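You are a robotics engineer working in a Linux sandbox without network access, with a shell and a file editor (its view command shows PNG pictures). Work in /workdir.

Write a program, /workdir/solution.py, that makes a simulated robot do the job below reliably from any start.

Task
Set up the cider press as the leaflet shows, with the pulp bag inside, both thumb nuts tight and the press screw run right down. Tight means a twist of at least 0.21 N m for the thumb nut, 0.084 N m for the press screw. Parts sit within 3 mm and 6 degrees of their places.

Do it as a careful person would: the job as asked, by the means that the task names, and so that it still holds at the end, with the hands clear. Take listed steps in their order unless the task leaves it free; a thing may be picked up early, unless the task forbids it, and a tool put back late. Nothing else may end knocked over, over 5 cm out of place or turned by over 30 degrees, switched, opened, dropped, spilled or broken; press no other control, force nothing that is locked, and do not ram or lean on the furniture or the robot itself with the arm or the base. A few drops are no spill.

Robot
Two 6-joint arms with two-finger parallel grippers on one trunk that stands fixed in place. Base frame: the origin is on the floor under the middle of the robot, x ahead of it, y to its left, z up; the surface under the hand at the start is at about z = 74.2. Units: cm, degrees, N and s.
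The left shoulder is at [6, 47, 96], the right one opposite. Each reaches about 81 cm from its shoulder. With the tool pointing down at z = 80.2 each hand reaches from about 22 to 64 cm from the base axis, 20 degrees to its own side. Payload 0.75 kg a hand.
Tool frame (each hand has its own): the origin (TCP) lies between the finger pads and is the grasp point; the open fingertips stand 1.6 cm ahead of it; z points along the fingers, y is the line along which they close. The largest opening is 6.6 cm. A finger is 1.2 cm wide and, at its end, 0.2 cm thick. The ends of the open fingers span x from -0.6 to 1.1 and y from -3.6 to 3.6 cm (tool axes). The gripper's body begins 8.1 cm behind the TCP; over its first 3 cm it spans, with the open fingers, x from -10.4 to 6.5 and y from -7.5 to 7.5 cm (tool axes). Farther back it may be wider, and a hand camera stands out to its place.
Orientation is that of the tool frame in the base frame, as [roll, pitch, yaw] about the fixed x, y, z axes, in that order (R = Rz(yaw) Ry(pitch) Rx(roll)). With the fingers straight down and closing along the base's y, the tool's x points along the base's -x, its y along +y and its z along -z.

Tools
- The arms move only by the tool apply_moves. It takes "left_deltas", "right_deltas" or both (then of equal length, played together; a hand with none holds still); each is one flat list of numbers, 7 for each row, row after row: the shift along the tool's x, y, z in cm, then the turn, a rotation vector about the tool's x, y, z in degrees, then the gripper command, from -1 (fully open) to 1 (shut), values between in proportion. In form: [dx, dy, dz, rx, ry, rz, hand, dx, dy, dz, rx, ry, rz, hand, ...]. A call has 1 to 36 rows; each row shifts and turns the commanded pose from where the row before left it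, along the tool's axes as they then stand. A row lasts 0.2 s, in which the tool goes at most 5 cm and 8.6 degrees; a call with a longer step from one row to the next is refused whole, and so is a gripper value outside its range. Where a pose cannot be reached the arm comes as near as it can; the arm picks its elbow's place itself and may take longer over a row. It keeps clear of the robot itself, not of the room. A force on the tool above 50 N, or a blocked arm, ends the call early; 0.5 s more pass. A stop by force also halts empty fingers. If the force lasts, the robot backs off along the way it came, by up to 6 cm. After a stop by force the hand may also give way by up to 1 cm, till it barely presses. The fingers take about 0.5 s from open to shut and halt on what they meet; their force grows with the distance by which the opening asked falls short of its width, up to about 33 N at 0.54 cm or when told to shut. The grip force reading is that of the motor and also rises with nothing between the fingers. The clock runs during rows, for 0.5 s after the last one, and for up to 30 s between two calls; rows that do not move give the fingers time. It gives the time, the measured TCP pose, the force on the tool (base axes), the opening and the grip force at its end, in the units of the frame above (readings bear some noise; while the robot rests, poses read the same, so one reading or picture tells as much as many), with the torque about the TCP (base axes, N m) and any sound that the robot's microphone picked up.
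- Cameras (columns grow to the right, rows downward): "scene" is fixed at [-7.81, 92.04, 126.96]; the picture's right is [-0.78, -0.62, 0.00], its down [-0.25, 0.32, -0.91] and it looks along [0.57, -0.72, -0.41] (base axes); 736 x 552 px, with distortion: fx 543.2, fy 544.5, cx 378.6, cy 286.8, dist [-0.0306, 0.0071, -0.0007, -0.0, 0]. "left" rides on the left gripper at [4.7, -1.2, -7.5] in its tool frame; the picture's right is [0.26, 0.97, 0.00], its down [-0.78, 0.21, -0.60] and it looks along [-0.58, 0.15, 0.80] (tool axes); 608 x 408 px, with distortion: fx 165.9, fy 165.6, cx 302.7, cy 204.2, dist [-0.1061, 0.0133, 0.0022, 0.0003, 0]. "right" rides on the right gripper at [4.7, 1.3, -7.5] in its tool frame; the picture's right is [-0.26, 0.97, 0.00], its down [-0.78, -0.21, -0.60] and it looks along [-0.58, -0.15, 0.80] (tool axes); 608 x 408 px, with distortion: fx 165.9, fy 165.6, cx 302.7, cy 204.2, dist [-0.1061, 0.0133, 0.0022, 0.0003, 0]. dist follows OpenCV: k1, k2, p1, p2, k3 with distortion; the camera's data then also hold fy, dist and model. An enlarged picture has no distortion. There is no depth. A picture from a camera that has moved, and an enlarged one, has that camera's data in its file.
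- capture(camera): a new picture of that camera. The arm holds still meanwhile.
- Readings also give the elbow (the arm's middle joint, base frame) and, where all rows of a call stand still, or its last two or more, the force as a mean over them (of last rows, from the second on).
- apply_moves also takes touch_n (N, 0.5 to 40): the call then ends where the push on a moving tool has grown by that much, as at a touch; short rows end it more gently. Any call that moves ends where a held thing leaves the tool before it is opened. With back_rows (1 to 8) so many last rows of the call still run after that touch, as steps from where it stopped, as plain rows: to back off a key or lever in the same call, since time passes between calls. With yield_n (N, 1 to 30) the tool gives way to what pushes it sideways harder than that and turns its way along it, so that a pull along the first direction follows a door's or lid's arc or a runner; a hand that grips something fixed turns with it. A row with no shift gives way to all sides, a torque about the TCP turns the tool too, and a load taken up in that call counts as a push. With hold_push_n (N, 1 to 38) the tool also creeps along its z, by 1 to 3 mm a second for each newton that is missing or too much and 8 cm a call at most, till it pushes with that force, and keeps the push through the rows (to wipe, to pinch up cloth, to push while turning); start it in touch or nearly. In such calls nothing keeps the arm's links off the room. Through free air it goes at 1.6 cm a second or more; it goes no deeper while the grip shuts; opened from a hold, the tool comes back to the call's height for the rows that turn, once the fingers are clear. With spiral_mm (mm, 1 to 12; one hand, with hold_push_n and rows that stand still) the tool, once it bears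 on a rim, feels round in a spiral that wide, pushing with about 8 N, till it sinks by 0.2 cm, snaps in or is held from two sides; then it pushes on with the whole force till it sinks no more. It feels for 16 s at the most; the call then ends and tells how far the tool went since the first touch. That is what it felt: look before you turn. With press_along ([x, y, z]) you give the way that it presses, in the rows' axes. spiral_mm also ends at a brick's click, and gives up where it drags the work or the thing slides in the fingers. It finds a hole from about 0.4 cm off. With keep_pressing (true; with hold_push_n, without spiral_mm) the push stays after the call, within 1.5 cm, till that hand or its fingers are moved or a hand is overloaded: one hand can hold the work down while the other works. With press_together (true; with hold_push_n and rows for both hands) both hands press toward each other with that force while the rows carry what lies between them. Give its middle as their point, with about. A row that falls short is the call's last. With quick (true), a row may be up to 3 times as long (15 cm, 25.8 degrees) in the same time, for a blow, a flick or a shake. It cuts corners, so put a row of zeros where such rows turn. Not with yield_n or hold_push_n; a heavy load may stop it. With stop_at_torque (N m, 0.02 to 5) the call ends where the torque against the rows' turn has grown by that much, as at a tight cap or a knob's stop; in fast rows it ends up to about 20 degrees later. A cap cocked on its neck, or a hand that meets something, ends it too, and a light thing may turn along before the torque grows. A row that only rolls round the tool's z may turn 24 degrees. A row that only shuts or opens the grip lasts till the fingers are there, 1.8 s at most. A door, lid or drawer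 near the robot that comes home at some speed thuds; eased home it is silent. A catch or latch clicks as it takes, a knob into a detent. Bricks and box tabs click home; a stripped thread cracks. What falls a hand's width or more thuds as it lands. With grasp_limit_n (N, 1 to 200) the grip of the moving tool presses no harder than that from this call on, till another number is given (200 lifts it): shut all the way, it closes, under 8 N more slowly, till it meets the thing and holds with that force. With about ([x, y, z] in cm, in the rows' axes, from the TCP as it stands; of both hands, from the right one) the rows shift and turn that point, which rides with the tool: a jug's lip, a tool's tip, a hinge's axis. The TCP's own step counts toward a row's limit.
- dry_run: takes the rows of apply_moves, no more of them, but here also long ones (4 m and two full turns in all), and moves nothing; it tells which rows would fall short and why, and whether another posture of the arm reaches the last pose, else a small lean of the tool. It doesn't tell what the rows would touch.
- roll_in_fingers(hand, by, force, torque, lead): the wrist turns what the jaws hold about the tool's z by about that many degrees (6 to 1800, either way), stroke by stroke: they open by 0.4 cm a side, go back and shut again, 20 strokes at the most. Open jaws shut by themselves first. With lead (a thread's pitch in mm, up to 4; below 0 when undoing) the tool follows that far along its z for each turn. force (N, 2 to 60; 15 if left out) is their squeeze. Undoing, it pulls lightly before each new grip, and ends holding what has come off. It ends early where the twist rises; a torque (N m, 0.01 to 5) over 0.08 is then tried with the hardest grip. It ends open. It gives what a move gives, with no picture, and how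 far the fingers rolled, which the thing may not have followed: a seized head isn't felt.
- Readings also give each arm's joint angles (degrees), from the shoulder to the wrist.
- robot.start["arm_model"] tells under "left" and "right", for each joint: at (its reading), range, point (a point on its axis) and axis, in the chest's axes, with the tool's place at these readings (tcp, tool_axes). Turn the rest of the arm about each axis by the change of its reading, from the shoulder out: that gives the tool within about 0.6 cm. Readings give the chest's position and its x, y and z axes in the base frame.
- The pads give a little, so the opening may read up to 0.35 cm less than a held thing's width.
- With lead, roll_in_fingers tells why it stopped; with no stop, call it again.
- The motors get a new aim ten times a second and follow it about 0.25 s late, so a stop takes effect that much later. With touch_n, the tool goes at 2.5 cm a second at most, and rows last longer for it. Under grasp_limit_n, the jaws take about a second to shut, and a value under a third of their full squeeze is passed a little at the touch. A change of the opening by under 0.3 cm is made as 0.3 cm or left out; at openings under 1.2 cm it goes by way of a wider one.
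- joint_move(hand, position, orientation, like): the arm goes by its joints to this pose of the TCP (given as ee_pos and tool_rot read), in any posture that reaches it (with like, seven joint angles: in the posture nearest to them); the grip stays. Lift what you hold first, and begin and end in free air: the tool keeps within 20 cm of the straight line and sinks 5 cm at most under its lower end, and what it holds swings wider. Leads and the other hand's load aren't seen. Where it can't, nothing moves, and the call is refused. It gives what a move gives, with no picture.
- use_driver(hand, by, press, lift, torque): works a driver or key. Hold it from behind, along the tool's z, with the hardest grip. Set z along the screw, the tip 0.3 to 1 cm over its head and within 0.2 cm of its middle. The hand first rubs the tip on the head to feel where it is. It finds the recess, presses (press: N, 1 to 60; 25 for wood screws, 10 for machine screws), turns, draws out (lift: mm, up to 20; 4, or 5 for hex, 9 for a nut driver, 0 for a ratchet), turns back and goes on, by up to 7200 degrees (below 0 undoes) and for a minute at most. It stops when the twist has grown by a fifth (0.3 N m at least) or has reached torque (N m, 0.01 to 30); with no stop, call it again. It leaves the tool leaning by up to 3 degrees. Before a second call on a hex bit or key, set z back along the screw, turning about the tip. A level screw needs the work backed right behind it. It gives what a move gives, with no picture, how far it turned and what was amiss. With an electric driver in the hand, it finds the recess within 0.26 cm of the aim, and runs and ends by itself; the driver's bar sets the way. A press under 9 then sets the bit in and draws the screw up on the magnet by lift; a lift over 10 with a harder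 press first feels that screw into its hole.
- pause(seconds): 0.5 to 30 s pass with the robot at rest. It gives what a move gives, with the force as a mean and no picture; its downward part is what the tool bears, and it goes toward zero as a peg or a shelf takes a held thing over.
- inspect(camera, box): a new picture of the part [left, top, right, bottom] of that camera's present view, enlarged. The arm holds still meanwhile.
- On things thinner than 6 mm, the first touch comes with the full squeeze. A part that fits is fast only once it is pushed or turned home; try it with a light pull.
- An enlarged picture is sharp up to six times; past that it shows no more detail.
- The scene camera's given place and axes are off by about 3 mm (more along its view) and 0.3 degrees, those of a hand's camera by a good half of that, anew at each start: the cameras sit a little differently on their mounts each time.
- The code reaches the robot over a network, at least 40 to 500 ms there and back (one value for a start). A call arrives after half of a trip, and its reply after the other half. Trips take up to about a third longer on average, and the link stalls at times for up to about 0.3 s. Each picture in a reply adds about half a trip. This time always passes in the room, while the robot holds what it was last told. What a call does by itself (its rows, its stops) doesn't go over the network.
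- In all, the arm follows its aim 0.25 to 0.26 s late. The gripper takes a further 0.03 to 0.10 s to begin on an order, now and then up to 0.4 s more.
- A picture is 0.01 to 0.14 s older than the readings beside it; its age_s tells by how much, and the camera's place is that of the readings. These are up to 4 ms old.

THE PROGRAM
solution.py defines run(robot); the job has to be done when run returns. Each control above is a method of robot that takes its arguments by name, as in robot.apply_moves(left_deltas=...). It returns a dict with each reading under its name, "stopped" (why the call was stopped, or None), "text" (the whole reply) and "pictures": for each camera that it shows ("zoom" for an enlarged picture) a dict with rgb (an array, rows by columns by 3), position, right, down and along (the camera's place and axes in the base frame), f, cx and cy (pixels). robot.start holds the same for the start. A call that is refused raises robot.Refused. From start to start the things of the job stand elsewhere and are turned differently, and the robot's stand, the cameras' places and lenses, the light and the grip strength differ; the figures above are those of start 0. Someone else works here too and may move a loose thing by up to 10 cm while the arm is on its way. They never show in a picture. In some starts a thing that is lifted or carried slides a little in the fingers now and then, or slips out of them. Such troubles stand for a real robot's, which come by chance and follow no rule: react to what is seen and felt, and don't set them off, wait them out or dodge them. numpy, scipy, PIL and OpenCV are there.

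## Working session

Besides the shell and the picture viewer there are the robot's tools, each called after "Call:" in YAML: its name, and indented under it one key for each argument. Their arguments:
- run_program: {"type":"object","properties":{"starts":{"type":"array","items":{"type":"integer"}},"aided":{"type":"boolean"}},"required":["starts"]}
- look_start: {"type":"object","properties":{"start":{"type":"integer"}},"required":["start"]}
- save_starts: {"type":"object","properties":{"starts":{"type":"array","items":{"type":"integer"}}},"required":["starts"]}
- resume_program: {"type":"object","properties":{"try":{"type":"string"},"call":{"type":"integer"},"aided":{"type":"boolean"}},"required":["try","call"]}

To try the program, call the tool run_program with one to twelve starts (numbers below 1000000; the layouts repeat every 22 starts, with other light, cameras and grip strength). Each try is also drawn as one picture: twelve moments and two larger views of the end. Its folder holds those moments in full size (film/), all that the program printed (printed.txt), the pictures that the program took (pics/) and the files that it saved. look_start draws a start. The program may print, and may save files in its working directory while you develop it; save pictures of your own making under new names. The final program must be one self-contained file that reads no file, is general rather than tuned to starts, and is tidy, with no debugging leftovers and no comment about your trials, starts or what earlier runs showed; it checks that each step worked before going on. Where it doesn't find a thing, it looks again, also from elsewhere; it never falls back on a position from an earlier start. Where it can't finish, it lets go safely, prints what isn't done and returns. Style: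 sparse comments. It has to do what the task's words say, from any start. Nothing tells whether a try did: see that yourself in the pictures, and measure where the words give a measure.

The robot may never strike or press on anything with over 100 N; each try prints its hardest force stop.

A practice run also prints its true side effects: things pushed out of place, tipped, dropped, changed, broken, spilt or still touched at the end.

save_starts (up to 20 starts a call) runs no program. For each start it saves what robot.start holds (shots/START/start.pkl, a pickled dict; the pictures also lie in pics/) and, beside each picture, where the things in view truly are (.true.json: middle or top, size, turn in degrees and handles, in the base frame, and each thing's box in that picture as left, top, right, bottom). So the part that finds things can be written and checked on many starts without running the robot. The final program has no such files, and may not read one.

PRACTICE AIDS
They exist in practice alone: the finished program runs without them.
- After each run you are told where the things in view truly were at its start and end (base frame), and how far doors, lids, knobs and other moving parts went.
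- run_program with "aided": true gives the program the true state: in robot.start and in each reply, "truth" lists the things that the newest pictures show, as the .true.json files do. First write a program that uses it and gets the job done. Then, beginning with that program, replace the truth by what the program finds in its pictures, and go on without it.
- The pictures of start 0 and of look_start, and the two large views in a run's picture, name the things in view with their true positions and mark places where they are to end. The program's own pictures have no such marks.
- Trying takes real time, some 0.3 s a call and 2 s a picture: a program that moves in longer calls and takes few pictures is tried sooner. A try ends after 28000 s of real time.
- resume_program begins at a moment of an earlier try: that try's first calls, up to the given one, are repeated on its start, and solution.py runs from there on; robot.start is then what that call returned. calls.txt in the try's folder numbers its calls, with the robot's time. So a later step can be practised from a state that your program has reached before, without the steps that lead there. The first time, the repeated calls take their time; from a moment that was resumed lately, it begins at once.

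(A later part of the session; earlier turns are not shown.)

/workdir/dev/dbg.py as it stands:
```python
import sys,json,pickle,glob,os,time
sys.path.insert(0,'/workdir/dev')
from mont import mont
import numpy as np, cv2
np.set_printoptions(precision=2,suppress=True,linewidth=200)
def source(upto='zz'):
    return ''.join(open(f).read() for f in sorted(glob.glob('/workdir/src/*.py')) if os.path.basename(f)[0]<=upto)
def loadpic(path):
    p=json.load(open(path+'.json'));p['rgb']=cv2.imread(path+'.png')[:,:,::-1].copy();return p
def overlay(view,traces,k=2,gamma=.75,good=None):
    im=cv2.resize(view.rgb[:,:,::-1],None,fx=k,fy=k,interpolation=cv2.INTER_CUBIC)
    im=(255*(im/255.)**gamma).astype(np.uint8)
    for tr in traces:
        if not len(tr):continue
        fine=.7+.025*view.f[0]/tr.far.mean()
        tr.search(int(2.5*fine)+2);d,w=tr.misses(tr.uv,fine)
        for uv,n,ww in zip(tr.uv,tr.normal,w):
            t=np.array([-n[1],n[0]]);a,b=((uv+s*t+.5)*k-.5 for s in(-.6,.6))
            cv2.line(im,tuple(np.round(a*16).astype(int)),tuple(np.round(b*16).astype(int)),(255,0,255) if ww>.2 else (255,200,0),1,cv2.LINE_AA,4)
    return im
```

```bash
cd /workdir && ls && wc -l src/*.py && cat dev/m_b.py && cat dev/resume.txt 2>/dev/null; ls runs | tail -12
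```

```text
bak
dev
pics
runs
shots
solution.py
src
start0
tmp
    99 src/a_geom.py
   115 src/b_solid.py
   164 src/c_view.py
   117 src/d_parts.py
   192 src/e_belief.py
   274 src/f_arm.py
   161 src/g_find.py
   329 src/h_bench.py
   473 src/i_hands.py
   224 src/j_job.py
  2148 total
N=int(os.getcwd().split('start')[-1].split('_')[0]) if 'start' in os.getcwd() else -1
TRIES=4
/workdir/runs/019_start3/cp_0476_nut1.pkl
019_start4
019_start5
019_start9
020_start3
021_start0
021_start1
021_start11
021_start3
021_start4
021_start5
021_start6
021_start9
```

```bash
cd /workdir && cat dev/harness.py | head -220; cat dev/build.py; cat dev/lg.sh; cat dev/st.py
```

```text
# ================================================================ DEV HARNESS
import sys, os, pickle, time, io
sys.path.insert(0, '/workdir/dev')
import dbg
cv2.setNumThreads(1)
np.set_printoptions(precision=2, suppress=True, linewidth=200)
class _P(pickle.Pickler):
    def persistent_id(s, o):
        if isinstance(o, type) and globals().get(o.__name__) is o and o.__module__ == View.__module__: return ('c', o.__name__)
        if isinstance(o, Rec) or getattr(o, 'is_robot', False) is True: return ('r', '')
class _U(pickle.Unpickler):
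    robot = None
    def persistent_load(s, p): return globals()[p[1]] if p[0] == 'c' else s.robot
def dump(o, path):
    with open(path, 'wb') as f: _P(f).dump(o)
def load(path, robot=None):
    u = _U(open(path, 'rb')); u.robot = robot; return u.load()
_vi = View.__init__
def _vinit(s, picture): _vi(s, picture); s.pic = picture
def _vset(s, st): _vinit(s, st[0]); s.__dict__.update(st[1])
View.__init__ = _vinit; View.__setstate__ = _vset
View.__getstate__ = lambda s: (s.pic, {k: v for k, v in s.__dict__.items() if k not in ('pic', 'rgb', 'smooth', 'gx', 'gy', 'maps')})
class Rec:
    n = 0; t = 0; truth = None; stage = ''
    def __init__(s, robot): s.r = robot; s.start = robot.start; s.Refused = robot.Refused; s.log = open('replies.txt', 'w'); s.t0 = time.time()
    def __getattr__(s, name):
        def f(**k):
            Rec.n += 1
            try: r = getattr(s.r, name)(**k)
            except s.Refused as e: print('REFUSED', Rec.n, name, e); raise
            Rec.t = r.get('time', Rec.t); Rec.truth = r.get('truth', Rec.truth); Rec.last = r
            notes = [l for l in r['text'].split('\n') if l and not l.startswith(('stops so far', 'time', 'left_', 'right_', 'chest', 'left joints', 'right joints', 'truth', 'picture', 'Picture'))] if name not in ('capture', 'inspect') else []
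            if notes: log('  !', name, ' | '.join(notes)[:400])
            return r
        return f
_logf = None
def log(*a):
    global _logf
    if _logf is None: _logf = open('log.txt', 'w') if os.getcwd().startswith('/workdir/runs') else sys.stdout
    if a[0] == 'tight way': a = (*a, why2(sys._getframe(1).f_locals))
    if a[0] == 'MISHAP':
        import traceback
        a = ('MISHAP', repr(a[1]), '>'.join('%s:%d' % (x.name, x.lineno) for x in traceback.extract_tb(a[1].__traceback__)[1:]), why(a[1]))
        if SAVE: dump(sys._getframe(1).f_locals['self'], 'mh_%04d.pkl' % Rec.n)
    print('#%d t%.0f' % (Rec.n, Rec.t), *a, file=_logf, flush=True)
_obs = Belief.observe; _depth = [0]; SAVE = os.getcwd().startswith('/workdir/runs'); _k = [0]
def _observe(s, arm, view, parts, *a, **k):
    if _depth[0] or not parts: return _obs(s, arm, view, parts, *a, **k)
    _k[0] += 1; tag = 'ob/%04d_%03d' % (Rec.n, _k[0])
    if SAVE: os.makedirs('ob', exist_ok=True); dump((s, arm, view, parts, a, k), tag + '.pkl')
    pre = {p: inv(arm.pose()) @ p.pose() for p in parts}; R = arm.pose()[:3, :3]
    _depth[0] += 1
    try: r = _obs(s, arm, view, parts, *a, **k)
    finally: _depth[0] -= 1
    def d(p):
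        g = gap(pre[p], inv(arm.pose()) @ p.pose()); return np.r_[R @ g[:3], R @ g[3:]]
    log('  ob', _k[0], arm.side[0], 'f%d' % view.f[0], *['%s %.2f %s%s' % (p.name, r[p], d(p), terr(p)) for p in parts])
    if SAVE:
        im = dbg.overlay(view, s.trace(arm, view, parts).values(), 1.5)
        cv2.putText(im, ' '.join('%s %.2f' % (p.name, r[p]) for p in parts), (4, 18), 0, .6, (0, 0, 255), 2); cv2.imwrite(tag + '.jpg', im)
    return r
Belief.observe = _observe
_fol = Arm.follow; MOVES = []
def _follow(s, path, free=True, **o):
    q0, c0, w0 = s.q.copy(), s.command.copy(), s.way.copy()
    plan = DROPS.get(Rec.stage)
    if plan and s.load() and s.grip == 1 and free and norm(gap(s.pose(), s.pose(path[-1]))[:3]) > 2.9:
        plan[0] -= 1
        if plan[0] <= 0:
            _fol(s, path[:max(1, int(len(path) * (1 + plan.pop(0))))]); part = s.load()[0]
            log('INJECT', part.name, part.body().mean(0) - s.belief.table * UP)
            s.fingers(min(s.held + 2, 6.6)); s.fingers(0); return 'still held'
    r = _fol(s, path, free, **o)
    e = gap(s.pose(path[-1]), s.pose())
    log('mv', s.side[0], len(path), s.pose()[:3, 3], 'err', e[:3], 'dq', path[-1] - q0, 'qerr', s.q - path[-1], 'F', s.force.round(0), r or '')
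    if SAVE:
        with open('moves.pkl', 'ab') as f: pickle.dump(dict(side=s.side, q0=q0, c0=c0, w0=w0, path=np.array(path), q=s.q, way=s.way, play=s.play, free=free, F=s.force), f)
    return r
Arm.follow = _follow
def terr(p):
    P = np.concatenate([at(s.T, s.points) for s in p.solids]); c = p.point(*(P.min(0) + P.max(0)) / 2); ts = tru(p.name)
    if not ts: return ''
    t = min(ts, key=lambda t: norm(t[0] - c)); m = t[0]
    if p.name == 'base': m = m + 0.72 * p.belief.scale * bearing(t[1] + 90)
    return ' TE%s tilt %s/%.0f' % (c - m, t[2], angle(p.pose()[:3, 2], UP)) if norm(m - c) < 12 else ''
def tru(name):
    return [(np.array(t['centre']), t['yaw'], t['tilt']) for t in Rec.truth or [] if name in t['name']]
NAMES = ['cal', 'kit', 'tow'] + ['s%d' % k for k in range(10)] + ['hoop', 'bag', 'plate', 'beam', 'nut0', 'nut1', 'screw', 'end']
SKIP, LAST, DROPS = (), 'end', {}
_search = Bench.search
def _guesses(s, part, sights, *a, _g=Bench.guesses):
    if SAVE: dump((s, part, sights, a, Rec.truth), 'gs_%04d_%s.pkl' % (Rec.n, part.name))
    return _g(s, part, sights, *a)
Bench.guesses = _guesses
def _trial(s, arm, part, T, sights, _t=Bench.trial, seen=[0]):
    if SAVE and seen[0] != Rec.n: seen[0] = Rec.n; dump((s, arm, part, T, sights, Rec.truth), 'tr_%04d_%s.pkl' % (Rec.n, part.name))
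    _depth[0] += 1
    try: r = _t(s, arm, part, T, sights)
    finally: _depth[0] -= 1
    log('     ', terr(part)); return r
Bench.trial = _trial
def run(robot):
    fresh = robot.start['time'] < 0.01; robot = Rec(robot); first = 0
    if fresh: J = Job(robot)
    else:
        f, *rest = open('/workdir/dev/resume.txt').read().split(); J = load(f, robot); J.__class__ = Job
        _, n, stage = os.path.basename(f)[:-4].split('_'); Rec.n = int(n)
        first = NAMES.index(rest[0]) if rest else NAMES.index(stage) + 1
        if 'PATCH' in globals(): PATCH(J)
    for name, step in list(zip(NAMES, J.steps()))[first:NAMES.index(LAST) + 1]:
        if name in SKIP: continue
        Rec.stage = name
        ok = J.persist(*step[1:], **({'tries': TRIES} if 'TRIES' in globals() else {}))
        log('STAGE', name, ok, 'cpu %.0f' % time.process_time()); dump(J, 'cp_%04d_%s.pkl' % (Rec.n, name if ok else 'fail'))
        if not ok: print('FAILED', name); break
def why(e):
    tb = e.__traceback__
    while tb.tb_next: tb = tb.tb_next
    L = tb.tb_frame.f_locals
    return why2(L) if tb.tb_frame.f_code.co_name == 'travel' else ''
def why2(L):
    J, arm = L['self'], L['arm']
    def who(T):
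        P = at(T, arm.shape()); c = min([(t.distance(P), getattr(t, 'name', 'arm')) for t in J.belief.parts + [J.other(arm)] if getattr(t, 'known', 1) and getattr(t, 'parent', 0) is not arm], key=lambda c: c[0])
        return '%s %s %.1f/%.1f room %.0f' % (T[:3, 3].round(0), c[1], c[0], J.clearance(arm, T), arm.spare(T))
    s = 'best %.1f\n start %s %s\n end %s %s' % (L['best'][0], who(L['ends'][0][0]), arm.q.round(0), who(L['T']), arm.joints_for(L['T']).round(0))
    if L['best'][1]: s += '\n mid ' + who(min(map(arm.pose, L['best'][1]), key=lambda T: J.clearance(arm, T))) + ' minroom %.0f' % min(map(arm.room, L['best'][1]))
    return s.replace('\n', ';')
import sys; sys.path.insert(0,'/workdir/dev')
from dbg import source
s=source()
if len(sys.argv)>1: s+=open('/workdir/dev/harness.py').read()+'\n'+open(sys.argv[1]).read()
open('/workdir/solution.py','w').write(s); compile(s,'solution.py','exec')
#!/bin/bash
# lg.sh run from-pattern [grep -v pattern] [width]
sed -n "/$2/,\$p" /workdir/runs/$1/log.txt | grep '^#' | sed 's/dq .* F/F/; s/array//g; s/  */ /g; s/\[ /[/g; s/ \]/]/g; s/\([0-9]\.[0-9][0-9][0-9]\)[0-9]*/\1/g; s/; the commanded pose is now the measured one//; s/Traceback.*//' | grep -v "${3:-^$}" | cut -c1-${4:-230}
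"""Per-stave summary of a run."""
import re,sys,glob
num=lambda s:[float(x) for x in re.findall(r'-?\d+\.?\d*(?:e-?\d+)?',s)]
for f in sorted(glob.glob('runs/%s*/log.txt'%sys.argv[1])):
    out=[];cur='';last=None
    for l in open(f):
        if ' ob ' in l and ' stave ' in l and 'TE' in l:
            m=re.search(r'ob \d+ (\w) f\d+ stave ([\d.]+) \[(.*?)\] TE\[(.*?)\] tilt (\d+)',l)
            if m:last=m
        elif 'grip stave' in l and last:cur+=' %s%s%+.1f'%(last[1].upper(),'f' if int(last[5])>90 else '',num(last[4])[2])
        elif 'lower stave' in l:cur+='.'
        elif 'seated stave' in l:cur+='(%.1f)'%num(l.split('stave')[1])[0]
        elif 'slid stave' in l:cur+='~'
        elif 'mounted stave False' in l:cur+='U'
        elif 'tap stave' in l:cur+='t%.1f/%.0f'%tuple(num(l.split('stave')[1])[::3])
        elif 'MISHAP' in l:cur+='!'
        elif 'STAGE' in l:
            if re.search(r'STAGE s\d',l):out.append(cur)
            cur=''
    print(f.split('/')[1],' |'.join(re.sub(r' R[+-][\d.]+','',o) for o in out))
```

```bash
cd /workdir && python3 dev/build.py dev/m_b.py && cat src/a_geom.py src/d_parts.py src/e_belief.py src/f_arm.py
```

```text
from itertools import product

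import cv2
import numpy as np
from scipy.linalg import block_diag, eigvalsh
from scipy.ndimage import map_coordinates
from scipy.spatial import ConvexHull
from scipy.spatial.transform import Rotation

UP = np.array([0.0, 0.0, 1.0])
RAD = np.pi / 180


class Trouble(Exception):
    pass


class Dropped(Trouble):
    pass


# ---------------------------------------------------------------- geometry (cm, degrees)

def norm(v):
    return float(np.linalg.norm(v))


def unit(v):
    v = np.asarray(v, float)
    return v / max(norm(v), 1e-12)


def flat(v):
    return np.array([v[0], v[1], 0.0])


def turn(v):
    return cv2.Rodrigues(np.asarray(v, float) * RAD)[0]


def turn_of(R):
    return Rotation.from_matrix(R).as_rotvec() / RAD


def rz(a):
    return turn([0, 0, a])


def heading(v):
    return float(np.arctan2(v[1], v[0]) / RAD)


def bearing(a):
    return np.array([np.cos(a * RAD), np.sin(a * RAD), 0.0])


def wrap(a, period=360):
    return (a + period / 2) % period - period / 2


def angle(a, b):
    return float(np.arccos(np.clip(unit(a) @ unit(b), -1, 1)) / RAD)


def frame(R=None, p=(0, 0, 0)):
    T = np.eye(4)
    if R is not None:
        T[:3, :3] = R
    T[:3, 3] = p
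    return T


def shift(x=0.0, y=0.0, z=0.0):
    return frame(None, (x, y, z))


def moved(T, d):
    return frame(T[:3, :3], T[:3, 3] + d)


def inv(T):
    return frame(T[:3, :3].T, -T[:3, :3].T @ T[:3, 3])


def at(T, P):
    return np.asarray(P, float) @ T[:3, :3].T + T[:3, 3]


def nudge(T, d):
    return frame(turn(d[3:]) @ T[:3, :3], T[:3, 3] + d[:3])


def gap(A, B):
    return np.r_[B[:3, 3] - A[:3, 3], turn_of(B[:3, :3] @ A[:3, :3].T)]


def upright(R):
    u, _, vt = np.linalg.svd(R)
    return u @ vt


# ---------------------------------------------------------------- the kit, for a beam 26 cm long

POST, POST_TOP, STUD_TOP, RING_TOP, POCKET_FLOOR, RIM = 11.11, 16.0, 18.72, 4.76, 2.5, 9.1
STAVE_LENGTH, HOOP_HEIGHT, BEAM_HEIGHT, NUT_HEIGHT, SCREW_LENGTH = 11.55, 1.86, 1.5, 1.35, 9.6
POCKETS = [frame(rz(108 + 36 * k), 5.327 * bearing(18 + 36 * k)) for k in range(10)]
SLOTS = [shift(5.4 * (k // 2 - 2), 3.84 * (-1) ** k, 1.0) for k in range(10)]


def base_solids():
    def wall(z0, z1, material, mouths=(), **kw):
        inner = Prism(circle(4.704, 10)[:, :2], z0 - 1, z1 + 1, DARK, traced=False)
        return Prism(circle(6.515, 10)[:, :2], z0, z1, material, holes=[inner, *mouths], **kw)

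    throat = RING_TOP - 0.22
    funnel = [(a * (1.293 + e), b * (0.517 + e), throat + e) for a in (-1, 1) for b in (-1, 1) for e in (-0.01, 0.24)]
    top = wall(throat, RING_TOP, SHINY, [Hull(funnel, SHINY, T=T, traced=False) for T in POCKETS])
    top.lines = top.lines[:10] + Prism(circle(4.704, 10)[:, :2], 0, RING_TOP, DARK).lines[:10]
    top.lines += [at(T, line) for T in POCKETS for line in block(1.293, 0.517, 0, throat, HOLE).lines[:4]]
    solids = [top, wall(2, throat, DARK, traced=False),
              Rod(9.293, 3.87, 3.97, DARK, holes=[Rod(9.04, 0, 9, DARK, traced=False)]),
              Rod(9.1, 1.9, 3.87, DARK, holes=[Rod(8.9, 2.3, 9, DARK, traced=False)], traced=False),
              Rod(8.0, 0, 2, DARK, traced=False), block(13.0, 2.257, 0, 1.66, DARK)]
    for side in (-1, 1):
        T = shift(side * POST)
        solids += [Rod(0.677, 2.4, POST_TOP, STEEL, T=T), Rod(0.389, POST_TOP, STUD_TOP, STEEL, T=T),
                   Rod(1.1, 1.66, 2.4, DARK, T=T, traced=False),
                   block(1.3, 1.2, 2.1, 3.8, UNKNOWN, T=shift(y=side * 10.2), traced=False)]
    return solids


def stave_solids():
    shaft, core = block(1.252, 0.482, 0.22, STAVE_LENGTH - 0.22, WOOD), block(1.13, 0.355, 0, STAVE_LENGTH, WOOD)
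    stave = Hull(np.r_[shaft.points, core.points], WOOD, creases=True)
    stave.lines = shaft.lines + core.lines[:8]
    return [stave]


def rack_solids():
    return [block(13.45, 6.0, 0, 1.03, RACK)] + [block(13.45, 1.22, 1.03, 2.6, RACK, T=shift(y=y)) for y in (-3.84, 3.84)]


def hoop_solids():
    flange = HOOP_HEIGHT - 0.23
    return [Rod(6.45, flange, HOOP_HEIGHT, STEEL, holes=[Rod(4.85, flange - 0.001, HOOP_HEIGHT + 0.001, STEEL)]),
            Rod(6.45, 0, flange, STEEL, holes=[Rod(6.2, -1, 9, HOLE, traced=False)])]


def bag_solids():
    return [Rod(4.24, 0.4, 8.65, CLOTH), Rod(3.97, 8.65, 9.6, CLOTH), Rod(0.92, 10.25, 10.72, RED),
            Rod(0.78, 9.6, 11.6, CLOTH, traced=False), Rod(1.1, 11.6, 11.87, CLOTH)]


def plate_solids():
    return [Rod(4.575, 0, 0.77, DARK, creases=True), Rod(2.14, 0.77, 2.7, DARK, creases=True)]


def beam_solids():
    holes = [Rod(0.455, -0.001, BEAM_HEIGHT + 0.001, HOLE, T=shift(x)) for x in (-POST, POST)]
    bore = [Rod(0.72, BEAM_HEIGHT, 1.64, HOLE), Rod(0.92, 1.64, 1.841, BRASS, traced=False)]
    return [block(13.0, 1.459, 0, BEAM_HEIGHT, RED, holes=holes, creases=True),
            Rod(1.33, BEAM_HEIGHT, 1.84, BRASS, holes=bore)]


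def nut_solids():
    return [Rod(1.355, 1.25, NUT_HEIGHT, BRASS, holes=[Rod(0.414, 1.249, NUT_HEIGHT + 0.001, HOLE)], creases=True),
            Rod(1.42, 0.1, 1.25, BRASS, holes=[Rod(0.414, 0, 2, HOLE, traced=False)])]


def screw_solids():
    return [Rod(1.34, -1.01, 1.01, RED, creases=True), Rod(1.155, -1.2, 1.2, RED, creases=True),
            Rod(0.6, -SCREW_LENGTH, -1.2, STEEL), Rod(0.385, -4.27, 4.27, STEEL, T=frame(turn([0, 90, 0])))]


def holder_solids():
    return [block(3.21, 3.21, 0, 3.73, RACK, holes=[Rod(0.71, 3.6, 3.731, HOLE)])]


def finger_solids(opening):
    return [Hull((FINGER + [0, opening / 2, 0]) * [1, side, 1], UNKNOWN, traced=False) for side in (1, -1)]


def body_solids():
    far = [(-10.4, -9.6), (-11.6, -12.5), (-7.7, -14.5), (-6.35, -11.4), (-2, -12), (-2, -15)]
    near = [(6.5, -8.5), (5.5, -6.9), (3, -8.5), (3, -11)]
    cameras = [Hull([(x, y, z) for x, z in corners for y in (-2.6, 2.6)], UNKNOWN) for corners in (far, near)]
    return [block(3, 7.5, -11, -7.95, UNKNOWN), block(3, 4, -22, -11, UNKNOWN)] + cameras


def cloud(solids, spacing=1.0):
    """Points spread through the solids, their corners among them."""
    points = []
    for solid in solids:
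        P = at(solid.T, solid.points)
        i, j = np.triu_indices(len(P), 1)
        points += [P] + [P[i] + (P[j] - P[i]) * t for t in np.arange(1, 12) / 12]
    P = np.concatenate(points)
    return P[np.unique(np.round(P / spacing), axis=0, return_index=True)[1]]


def lying(x, y=0, spin=0, height=0.0):
    return frame(turn([x, y, 0]) @ rz(spin), height * UP)


# The ways in which a part may rest on the table, the usual one first.
RESTS = {"stave": [lying(90, height=0.48), lying(0, 90, height=1.25), lying(0)],
         "hoop": [lying(0), lying(180, height=HOOP_HEIGHT)],
         "bag": [lying(0), lying(90, height=4.24)],
         "beam": [lying(0), lying(90, height=1.46), lying(180, height=1.84)],
         "nut": [lying(0), lying(90, height=1.42)],
         "screw": [lying(85, height=1.34)]}
FINGER = np.array([(x, y, z) for xs, ys, z in (((-0.45, 0.9), (0.04, 0.3), 1.65), ((-2.6, 2.9), (0.6, 2.4), -4.6),
                                               ((-2.8, 2.9), (0.7, 2.6), -5.6), ((-2, 2.1), (0.8, 2.8), -8))
                   for x in xs for y in ys])
BODY, OPEN_FINGERS = body_solids(), finger_solids(3)
FINGER_CLOUD, BODY_CLOUD = cloud(finger_solids(0)[:1]), cloud(BODY, 1.5)


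# ---------------------------------------------------------------- what is known

def twists(R, p):
    """Twists about the origin for shifts along the columns of R and turns about them through p."""
    return np.block([[R, np.cross(p, R.T).T * RAD], [np.zeros((3, 3)), R]])


class Belief:
    """A Kalman filter over the arms' errors, the table's height, the kit's scale and the parts' poses."""

    def __init__(self, table):
        self.x, self.P = np.array([table, 1.0]), np.diag([0.8, 0.04]) ** 2
        self.parts, self.arms = [], []

    table = property(lambda self: self.x[0])
    scale = property(lambda self: self.x[1])
    known = property(lambda self: [part for part in self.parts if part.known and getattr(part.parent, "known", True)])

    def grow(self, sigma):
        slot = slice(len(self.x), len(self.x) + len(sigma))
        self.x, self.P = np.pad(self.x, (0, len(sigma))), np.pad(self.P, (0, len(sigma)))
        self.fade(slot, 0, sigma)
        return slot

    def fade(self, slot, keep, sigma):
        self.x[slot] *= keep
        self.P[slot] *= keep
        self.P[:, slot] *= keep
        self.P[slot, slot] += np.diag(np.square(sigma)) * (1 - keep ** 2)

    def placed(self, arm):
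        others = [other for other in self.arms if other is not arm]
        return ([(part.solids, part.pose(), self.scale) for part in self.known]
                + [(arm.jaws() + BODY[:1], arm.pose(), 1)] + [(other.jaws() + BODY, other.pose(), 1) for other in others])

    def trace(self, arm, view, parts):
        view.T = arm.camera()
        placed = self.placed(arm)
        traces = {part: Trace(view, placed, self.known.index(part)) for part in parts}
        return {part: trace for part, trace in traces.items() if len(trace) >= 8}

    def slopes(self, arm, part, trace):
        """The trace's pixels, their slopes in a shift, a turn and the scale, and those seven's in the state."""
        T = part.pose()
        P = at(T, trace.p * self.scale)
        uv, J = trace.view.slopes(P)
        middle = P.mean(0)
        spin = np.cross((P - middle)[:, None], J) * RAD
        growth = J @ (P - T[:3, 3])[:, :, None] / self.scale
        G = twists(np.eye(3), -middle) @ (part.twist() - arm.camera_twist())
        return uv, np.concatenate([J, spin, growth], 2), np.r_[G, np.eye(1, len(self.x), 1)]

    def solve(self, prior, terms):
        G = np.concatenate([G for G, _, _ in terms])
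        H = block_diag(*[H for _, H, _ in terms])
        b = np.concatenate([b for _, _, b in terms])
        gain = self.P @ G.T @ np.linalg.inv(np.eye(len(G)) + H @ G @ self.P @ G.T)
        self.x = prior + gain @ (b + H @ G @ (self.x - prior))
        return self.P - gain @ H @ G @ self.P

    def align(self, arm, view, traces, prior):
        """Shifts each part bodily onto its edges; gives the pixels that its points may still be off."""
        terms, left = [], 1.0
        for part, trace in traces.items():
            _, J, G = self.slopes(arm, part, trace)
            C, mean = G @ self.P @ G.T, J.mean(0)
            rest = np.sqrt(np.einsum("nij,jk,nik->", J - mean, C, J - mean) / len(J) / 2)
            found = trace.best_shift(mean @ C @ mean.T, int(np.clip(0.7 * rest, 1, 6)))
            terms.append((G, mean.T @ mean, mean.T @ found))
            left = max(left, rest)
        self.solve(prior, terms)
        return min(left, 8)

    def term(self, arm, part, trace, sigma):
        uv, J, G = self.slopes(arm, part, trace)
        miss, merit = trace.misses(uv, sigma)
        A = np.einsum("ni,nij->nj", trace.normal, J)
        _, line, count = np.unique(trace.line, return_inverse=True, return_counts=True)
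        noise = 0.3 ** 2 + (0.012 * trace.view.f[0] / trace.far) ** 2
        weight = merit / noise / (1 + count[line] / 4)
        H, b = A.T @ (A * weight[:, None]), A.T @ (miss * weight)
        sight = unit(at(part.pose(), trace.p.mean(0)) - trace.view.T[:3, 3])
        floor = block_diag(0.02 ** 2 * np.eye(3) + 0.12 ** 2 * np.outer(sight, sight), 0.25 ** 2 * np.eye(3), 0.002 ** 2)
        limit = np.linalg.inv(np.eye(7) + H @ floor)
        return G, limit @ H, limit @ b

    def observe(self, arm, view, parts, needed=0.4):
        """Fits the parts to the picture; gives for each the share of its edges that were found."""
        prior, shares = self.x.copy(), dict.fromkeys(parts, 0.0)
        traces = self.trace(arm, view, parts)
        if not traces:
            return shares
        fine = 0.7 + 0.025 * view.f[0] / min(trace.far.mean() for trace in traces.values())
        rough = max(self.align(arm, view, traces, prior), 1.5 * fine)
        for sigmas in ([rough] * 2 + [np.sqrt(rough * fine)] * 3, [1.3 * fine] * 2 + [fine] * 2):
            traces = self.trace(arm, view, parts)
            for trace in traces.values():
                trace.search(int(2.5 * sigmas[0]) + 2)
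            for sigma in sigmas if traces else ():
                view.T = arm.camera()
                P = self.solve(prior, [self.term(arm, part, trace, sigma) for part, trace in traces.items()])
        view.T = arm.camera()
        for part, trace in traces.items():
            shares[part] = trace.share(view.project(at(part.pose(), trace.p * self.scale)), fine)
        found = [part for part in traces if shares[part] >= needed]
        if found and len(found) == len(traces):
            self.P = (P + P.T) / 2
            return shares
        self.x = prior
        return {**shares, **self.observe(arm, view, found, needed)}

    def best_fit(self, arm, view, parts, slot, guesses):
        """Fits the parts from several changes to the slot, or to its last angle, and keeps the best fit."""
        x, P = self.x, self.P
        best = (0.39, x, P)
        for guess in guesses:
            self.x, self.P = x.copy(), P.copy()
            self.x[slot][-np.size(guess):] += guess
            best = max(best, (self.observe(arm, view, parts)[parts[0]], self.x, self.P), key=lambda fit: fit[0])
            if best[0] > 0.85:
                break
        share, self.x, self.P = best
        return share


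class Part:
    """A thing whose pose is held against its parent: a hand, another part or, for None, the table."""

    def __init__(self, belief, name, solids, level=0.0, period=0, two_ended=False, heavy=False):
        self.belief, self.name, self.solids = belief, name, solids
        self.level, self.period, self.two_ended, self.heavy = level, period, two_ended, heavy
        self.points = cloud(solids)
        self.slot = belief.grow(np.zeros(6))
        self.parent, self.start, self.known = None, np.eye(4), False
        belief.parts.append(self)

    def put(self, parent, T, sigma):
        self.parent, self.start, self.known = parent, T, True
        self.belief.fade(self.slot, 0, np.zeros(6))
        self.doubt(sigma)

    def doubt(self, sigma):
        """Widens the pose's spread; in a hand, the part turns about the fingers."""
        A = twists(np.eye(3), -self.start[:3, 3] * (self.parent in self.belief.arms))
        self.belief.P[self.slot, self.slot] += A @ np.diag(np.square(sigma)) @ A.T

    def rests(self):
        return [self.sized(rest) for rest in RESTS.get(self.name, [np.eye(4)])]

    def likes(self, step=0):
        """Turns that leave the part looking the same, or turns about its axis by this step."""
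        ends = [np.eye(4)] + [self.sized(lying(180, height=self.level))] * self.two_ended
        return [end @ frame(rz(a)) for end in ends for a in range(0, 360, step or self.period or 20)]

    def relabel(self, like):
        self.start = self.local() @ like
        self.belief.x[self.slot] = 0

    def local(self):
        return nudge(self.start, self.belief.x[self.slot])
< truncated lines 379-384 >
...und() @ self.local()

    def twist(self):
        if self.parent is None:
            J = np.zeros((6, len(self.belief.x)))
            J[2, 0] = 1
        else:
            J = self.parent.twist()
        J[:, self.slot] = twists(self.ground()[:3, :3], self.pose()[:3, 3])
        return J

    def sized(self, T):
        return frame(T[:3, :3], T[:3, 3] * self.belief.scale)

    def point(self, x=0.0, y=0.0, z=0.0):
        return at(self.pose(), np.array([x, y, z]) * self.belief.scale)

    def body(self, T=None):
        return at(self.pose() if T is None else T, self.points * self.belief.scale)

    def distance(self, P, T=None):
        local = at(inv(self.pose() if T is None else T), P) / self.belief.scale
        box = np.maximum(local - self.points.max(0), self.points.min(0) - local).max(1)
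        near = local[box < 5]
        return self.belief.scale * (min(solid.distance(near).min() for solid in self.solids) if len(near) else box.min())


# ---------------------------------------------------------------- arms

class Arm:
    """Joints, as read: waist, shoulder, elbow, forearm, wrist, roll. Poses are true ones, as far as known."""

    OFFSETS = [1.0, 0.7, 0.8, 2.5, 2.5, 5.0]
    FLEX = [0.04, 0.08, 0.08, 0.12, 0.16, 0.2]
    MOUNT = [0.17] * 3 + [0.2] * 3
    FOOT = [0.35] * 3 + [0.4, 0.4, 0]
    PLAY = np.array([0.2, 0.75, 0.45, 0.15, 0.25, 0.18])
    SAG = np.array([0, -0.45, 0.05, 0, 0, 0])
    GIVE = np.array([0.6, 0.12, 0.24, 0.6, 0.47, 0])

    def __init__(self, robot, belief, side):
        self.robot, self.belief, self.side = robot, belief, side
        model = robot.start["arm_model"][side]
        self.limits = np.delete(model["range"], 2, 0)
        shoulder, elbow, wrist = (np.array(model["point"][k]) for k in (1, 3, 5))
        self.shoulder = shoulder + robot.start["chest position"]
        self.links = norm(elbow - shoulder), norm(wrist - elbow), norm(model["tcp"] - wrist)
        self.bend = model["at"][3] - angle(elbow - shoulder, wrist - elbow)
        self.offsets, self.flex, self.mount, self.foot = map(belief.grow, (self.OFFSETS, self.FLEX, self.MOUNT, self.FOOT))
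        self.play = self.PLAY
        self.read(robot.start)
        self.command, self.way, self.grip, self.held = self.q + self.SAG, np.zeros(6), -1.0, 0.0
        self.wide = View(robot.start["pictures"][side])
        self.lens = inv(self.fk(self.q)) @ self.wide.T
        self.senses = np.sign((np.delete(model["axis"], 2, 0) * self.chain(self.q)[2]).sum(1))
        belief.arms.append(self)

    def chain(self, q):
        upper = rz(q[0]) @ turn([0, q[1] + self.bend, 0])
        fore = upper @ turn([0, q[2] - self.bend, 0]) @ rz(q[3])
        R = fore @ turn([0, q[4], 0]) @ rz(q[5])
        elbow = self.shoulder + self.links[0] * upper[:, 2]
        wrist = elbow + self.links[1] * fore[:, 2]
        return (frame(R, wrist + self.links[2] * R[:, 2]), np.array([self.shoulder] * 2 + [elbow] + [wrist] * 3),
                np.array([UP, upper[:, 1], upper[:, 1], fore[:, 2], fore[:, 1], R[:, 2]]))

    def fk(self, q):
        return self.chain(q)[0]

    def ik(self, T, flipped):
        a, b, c = self.links
        w = T[:3, 3] - c * T[:3, 2] - self.shoulder
        fold = np.arccos(np.clip((w @ w - a * a - b * b) / (2 * a * b), -1, 1))
        lean = angle(w, UP) - np.arctan2(b * np.sin(fold), a + b * np.cos(fold)) / RAD
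        R = (rz(heading(w)) @ turn([0, lean + fold / RAD, 0])).T @ T[:3, :3]
        sign = -1 if flipped else 1
        return np.array([heading(w), lean - self.bend, fold / RAD + self.bend,
                         heading(sign * R[:, 2]), sign * angle(R[:, 2], UP), heading(sign * R[2] * [-1, 1, 0])])

    def error(self):
        return self.belief.x[self.offsets] + self.belief.x[self.flex]

    def seat(self):
        return nudge(shift(*self.shoulder), self.belief.x[self.foot]) @ shift(*-self.shoulder)

    def joints_for(self, T, like=None):
        """Joint angles with the wrist bent the same way as in like, or else the way that leaves more room."""
        flips = (False, True) if like is None else [like[4] < 0]
        return max((wrap(self.ik(inv(self.seat()) @ T, flipped) - self.error()) for flipped in flips),
                   key=lambda q: min(self.room(q) - 10 * (q[4] < 0), 20) + 6 * (q[4] * self.q[4] > 0))

    def room(self, q, wrist=12):
        """Degrees to spare before a joint's end, the straight elbow or the straight wrist."""
        return min((q - self.limits[:, 0]).min(), (self.limits[:, 1] - q).min(), q[2] - self.bend - 16, abs(q[4]) - wrist)

    def pose(self, q=None):
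        return self.seat() @ self.fk((self.q if q is None else q) + self.error())

    def twist(self):
        _, points, hinges = self.chain(self.q + self.error())
        J = np.zeros((6, len(self.belief.x)))
        J[:, self.offsets] = J[:, self.flex] = np.c_[np.cross(points, hinges) * RAD, hinges].T
        J[:, self.foot] = twists(np.eye(3), self.shoulder)
        return J

    def camera(self):
        return self.pose() @ nudge(self.lens, self.belief.x[self.mount])

    def camera_twist(self):
        J = self.twist()
        J[:, self.mount] = twists(self.pose()[:3, :3], self.camera()[:3, 3])
        return J

    def read(self, reply):
        side = self.side
        R = Rotation.from_euler("xyz", reply[side + "_tool_rot"], degrees=True).as_matrix()
        self.q = self.ik(frame(R, reply[side + "_ee_pos"]), reply[side + "_joint angles"][5] < 0)
        self.opening, self.force = reply[side + "_opening"], np.array(reply[side + "_wrist_force"])
        self.torque = -float(R[:, 2] @ reply[side + "_moment"])

    def call(self, control, **arguments):
        before = self.q
        reply = getattr(self.robot, control)(**arguments)
        for arm in self.belief.arms:
            arm.read(reply)
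        self.belief.fade(self.flex, 0.99 * np.exp(-norm(self.q - before) / 60), self.FLEX)
        if reply["stopped"] or "out of reach" in reply["text"]:
            reply["stopped"] = reply["stopped"] or "out of reach"
            self.lose_command()
        for arm in self.belief.arms:
            for part in arm.load():
                if arm.grip > 0.99 and arm.opening < 0.6 * arm.held:
                    part.put(None, shift(z=-self.belief.table) @ part.pose(), np.zeros(6))
                    part.known = False
                    raise Dropped(f"the {part.name} slipped from the {arm.side} hand")
        return reply

    def picture(self, points=None, margin=0.0):
        """A picture, enlarged around the points if there are any."""
        if points is None:
            shot = self.robot.capture(camera=self.side)["pictures"][self.side]
        else:
            self.wide.T = self.camera()
            uv, size = self.wide.project(points), self.wide.size
            low, high = np.clip(uv.min(0) - margin, 0, size), np.clip(uv.max(0) + margin, 0, size)
            half = size / 2 * np.clip(((high - low) / size).max(), 0.17, 1)
            middle = np.clip((low + high) / 2, half, size - half)
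            box = [int(v) for v in np.r_[middle - half, middle + half]]
            shot = self.robot.inspect(camera=self.side, box=box)["pictures"]["zoom"]
        view = View(shot)
        self.q = self.ik(view.T @ inv(self.lens), self.q[4] < 0)
        view.T = self.camera()
        return view

    def rows(self, command):
        A, B = self.fk(self.command), self.fk(command)
        step = inv(A) @ B
        n = int(max(norm(step[:3, 3]) / 4.8, norm(turn_of(step[:3, :3])) / 8.3)) + 1
        if n > 1:
            return [v for c in np.linspace(self.command, command, n + 1)[1:] for v in self.rows(c)]
        self.command = command
        return [float(v) for v in (*step[:3, 3], *turn_of(step[:3, :3]), self.grip)]

    def follow(self, path, free=True, **options):
        """Runs through joint angles, each command leading by the joint's friction."""
        for k in range(1, len(path)):
            if path[k][4] * path[0][4] < 0:
                return self.follow(path[:k]) or self.flip(path[k]) or self.follow(path[k:])
        rows, held, first = [], self.q.copy(), self.way.copy()
        for q in path:
            moves = np.abs(q - held) > np.where((q - held) * self.way > 0, 0, 0.06)
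            way = np.where(moves, np.sign(q - held), self.way)
            turns = way != self.way
            if (self.play * turns).max() > 0.3 and norm(q - held) < 2:
                rows += self.rows(np.where(turns, held + self.SAG + 0.8 * way * self.play, self.command))
            self.way, held = way, np.where(moves, q, held)
            rows += self.rows(np.where(moves, q + self.SAG + way * self.play, self.command))
        start, reply = self.q, None
        for k in range(0, len(rows), 7 * 36):
            reply = self.call("apply_moves", **{self.side + "_deltas": rows[k:k + 7 * 36]}, **options)
            if reply["stopped"]:
                return reply["stopped"]
        if free:
            travel = np.abs(self.q - start)
            over = np.clip((self.q - held) * self.way, -0.3, 0.3) * (first * self.way < 0) * (travel < 8)
            self.play = np.clip(self.play - 0.05 * over, 0.6 * self.PLAY, 1.7 * self.PLAY)
            lead = np.clip(self.command - self.q - self.SAG, -self.play, self.play)
            lead = np.where((self.q - start) * self.way > 0.3, self.way * self.play, lead)
            self.command = self.command + np.minimum(0.6 + travel / 20, 1) * (self.q + self.SAG + lead - self.command)
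        return None

    def flip(self, q):
        """Bends the wrist the other way; rows cannot lead it through its straight position."""
        T, self.command = self.fk(q + self.SAG), q + self.SAG
        return self.call("joint_move", hand=self.side, position=T[:3, 3].tolist(), like=np.insert(q * self.senses, 2, 0).tolist(),
                         orientation=Rotation.from_matrix(T[:3, :3]).as_euler("xyz", degrees=True).tolist())["stopped"]

    def lose_command(self):
        self.command, self.way = self.q + self.SAG, np.zeros(6)

    def eased(self, length):
        """Shares of a way that takes this many rows at full speed, with a soft start and end."""
        length *= 1 + 1.5 * any(part.heavy for part in self.load())
        n = int(np.ceil(length + min(2.5 * np.sqrt(length), 2.5)))
        speed = np.minimum(np.minimum(np.arange(1, n + 1) / 2, np.arange(n, 0, -1) / 3.5), 1)
        return np.cumsum(speed) / speed.sum()

    def line(self, T, speed=3.0, start=None):
        start = self.q if start is None else start
        A = self.pose(start)
        d = gap(A, T)
        return [self.joints_for(nudge(A, t * d), start) for t in self.eased(max(norm(d[:3]), norm(d[3:]) / 2, 1e-3) / speed)]

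    def arc(self, q, start=None):
        start = self.q if start is None else start
        if start[4] * q[4] < 0:
            a, b = (start + np.clip((abs(start[4]) + side) / abs(q[4] - start[4]), 0, 1) * (q - start) for side in (-9, 9))
            return self.arc(a, start) + [b] + self.arc(q, b)
        poses = [self.fk(start + t * (q - start)) for t in np.linspace(0, 1, 6)]
        steps = np.array([gap(A, B) for A, B in zip(poses, poses[1:])])
        length = 5 * max(np.linalg.norm(steps[:, :3], axis=1).max() / 4, np.linalg.norm(steps[:, 3:], axis=1).max() / 7.5)
        return [start + t * (q - start) for t in self.eased(max(length, 1e-3))]

    def glide(self, T, speed=3.0, **options):
        path = self.line(T, speed)
        if np.abs(np.diff([self.q] + path, axis=0)).max() > 60:
            raise Trouble(f"the {self.side} wrist cannot follow")
        return self.follow(path, **options)

    def pulling(self, T, force):
        """The joint angles to ask for so that the hand stands at T while it exerts this force."""
        q = self.joints_for(T)
        tool, points, hinges = self.chain(q)
        return q + self.GIVE * (np.cross(tool[:3, 3] - points, force) * hinges).sum(1) / 100

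    def off(self, T):
        d = gap(self.pose(), T)
        return norm(d[:3]) + 0.1 * norm(d[3:])

    def fingers(self, opening, squeeze=200):
        self.grip = float(np.clip(1 - opening / 3.3, -1, 1))
        self.call("apply_moves", **{self.side + "_deltas": [0] * 6 + [self.grip]}, grasp_limit_n=squeeze)

    def roll(self, to, step=23.5, **options):
        """Turns the last joint alone; tells whether it was stopped."""
        by = to - self.command[5]
        n = int(abs(by) / step) + 1
        self.command, self.way[5] = np.r_[self.command[:5], to], np.sign(by)
        rows = [0, 0, 0, 0, 0, float(by / n), self.grip] * n
        return bool(self.call("apply_moves", **{self.side + "_deltas": rows}, **options)["stopped"])

    def spare(self, T):
        return self.room(self.joints_for(T))

    def stretch(self, point):
        """Centimetres to spare with the hand straight down at this point."""
        return 0.962 * sum(self.links[:2]) - norm(point + self.links[2] * UP - self.shoulder)

    def within(self, T):
        """The pose, drawn toward the shoulder as far as it takes to reach it."""
        inward = unit(flat(self.shoulder - T[:3, 3]))
        for _ in range(25):
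            if self.joints_for(T)[2] - self.bend > 20:
                break
            T = moved(T, inward)
        return T

    def aimed(self, point, tilt, swerve=0.0, roll=0.0):
        """The hand's axes for pointing down at a point, tilted away from the shoulder."""
        return rz(heading(point - self.shoulder) + swerve) @ turn([0, 180 - tilt, 0]) @ rz(swerve + roll)

    def lookout(self, point, distance, tilt=0.0, swerve=0.0, roll=0.0):
        """A pose within reach from which the camera sees the point along the fingers."""
        for more in range(0, 50, 5):
            R = self.aimed(point, tilt + more, swerve, roll)
            T = frame(R, point - distance * R[:, 2] - R @ self.lens[:3, 3])
            if self.spare(T) > 5:
                break
        return self.within(T)

    def load(self):
        return [part for part in self.belief.known if part.parent is self]

    def jaws(self):
        return finger_solids(self.opening + 0.14 * (self.grip > 0.99))

    def shape(self, opening=None):
        """Points of the hand and, unless an opening is given, of what it holds; in its own frame."""
        spread = [0, (self.opening if opening is None else opening) / 2, 0]
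        return np.concatenate([FINGER_CLOUD + spread, (FINGER_CLOUD + spread) * [1, -1, 1], BODY_CLOUD]
                              + [part.body(part.local()) for part in self.load() if opening is None])

    def distance(self, P):
        T, points, hinges = self.chain(self.q + self.error())
        P = at(inv(self.seat()), P)
        along = np.clip((P - points[2]) @ hinges[3], 0, self.links[1])
        forearm = np.linalg.norm(P - points[2] - along[:, None] * hinges[3], axis=1).min() - 4
        local = at(inv(T), P)
        return min(forearm, *(solid.distance(local).min() for solid in self.jaws() + BODY))
```

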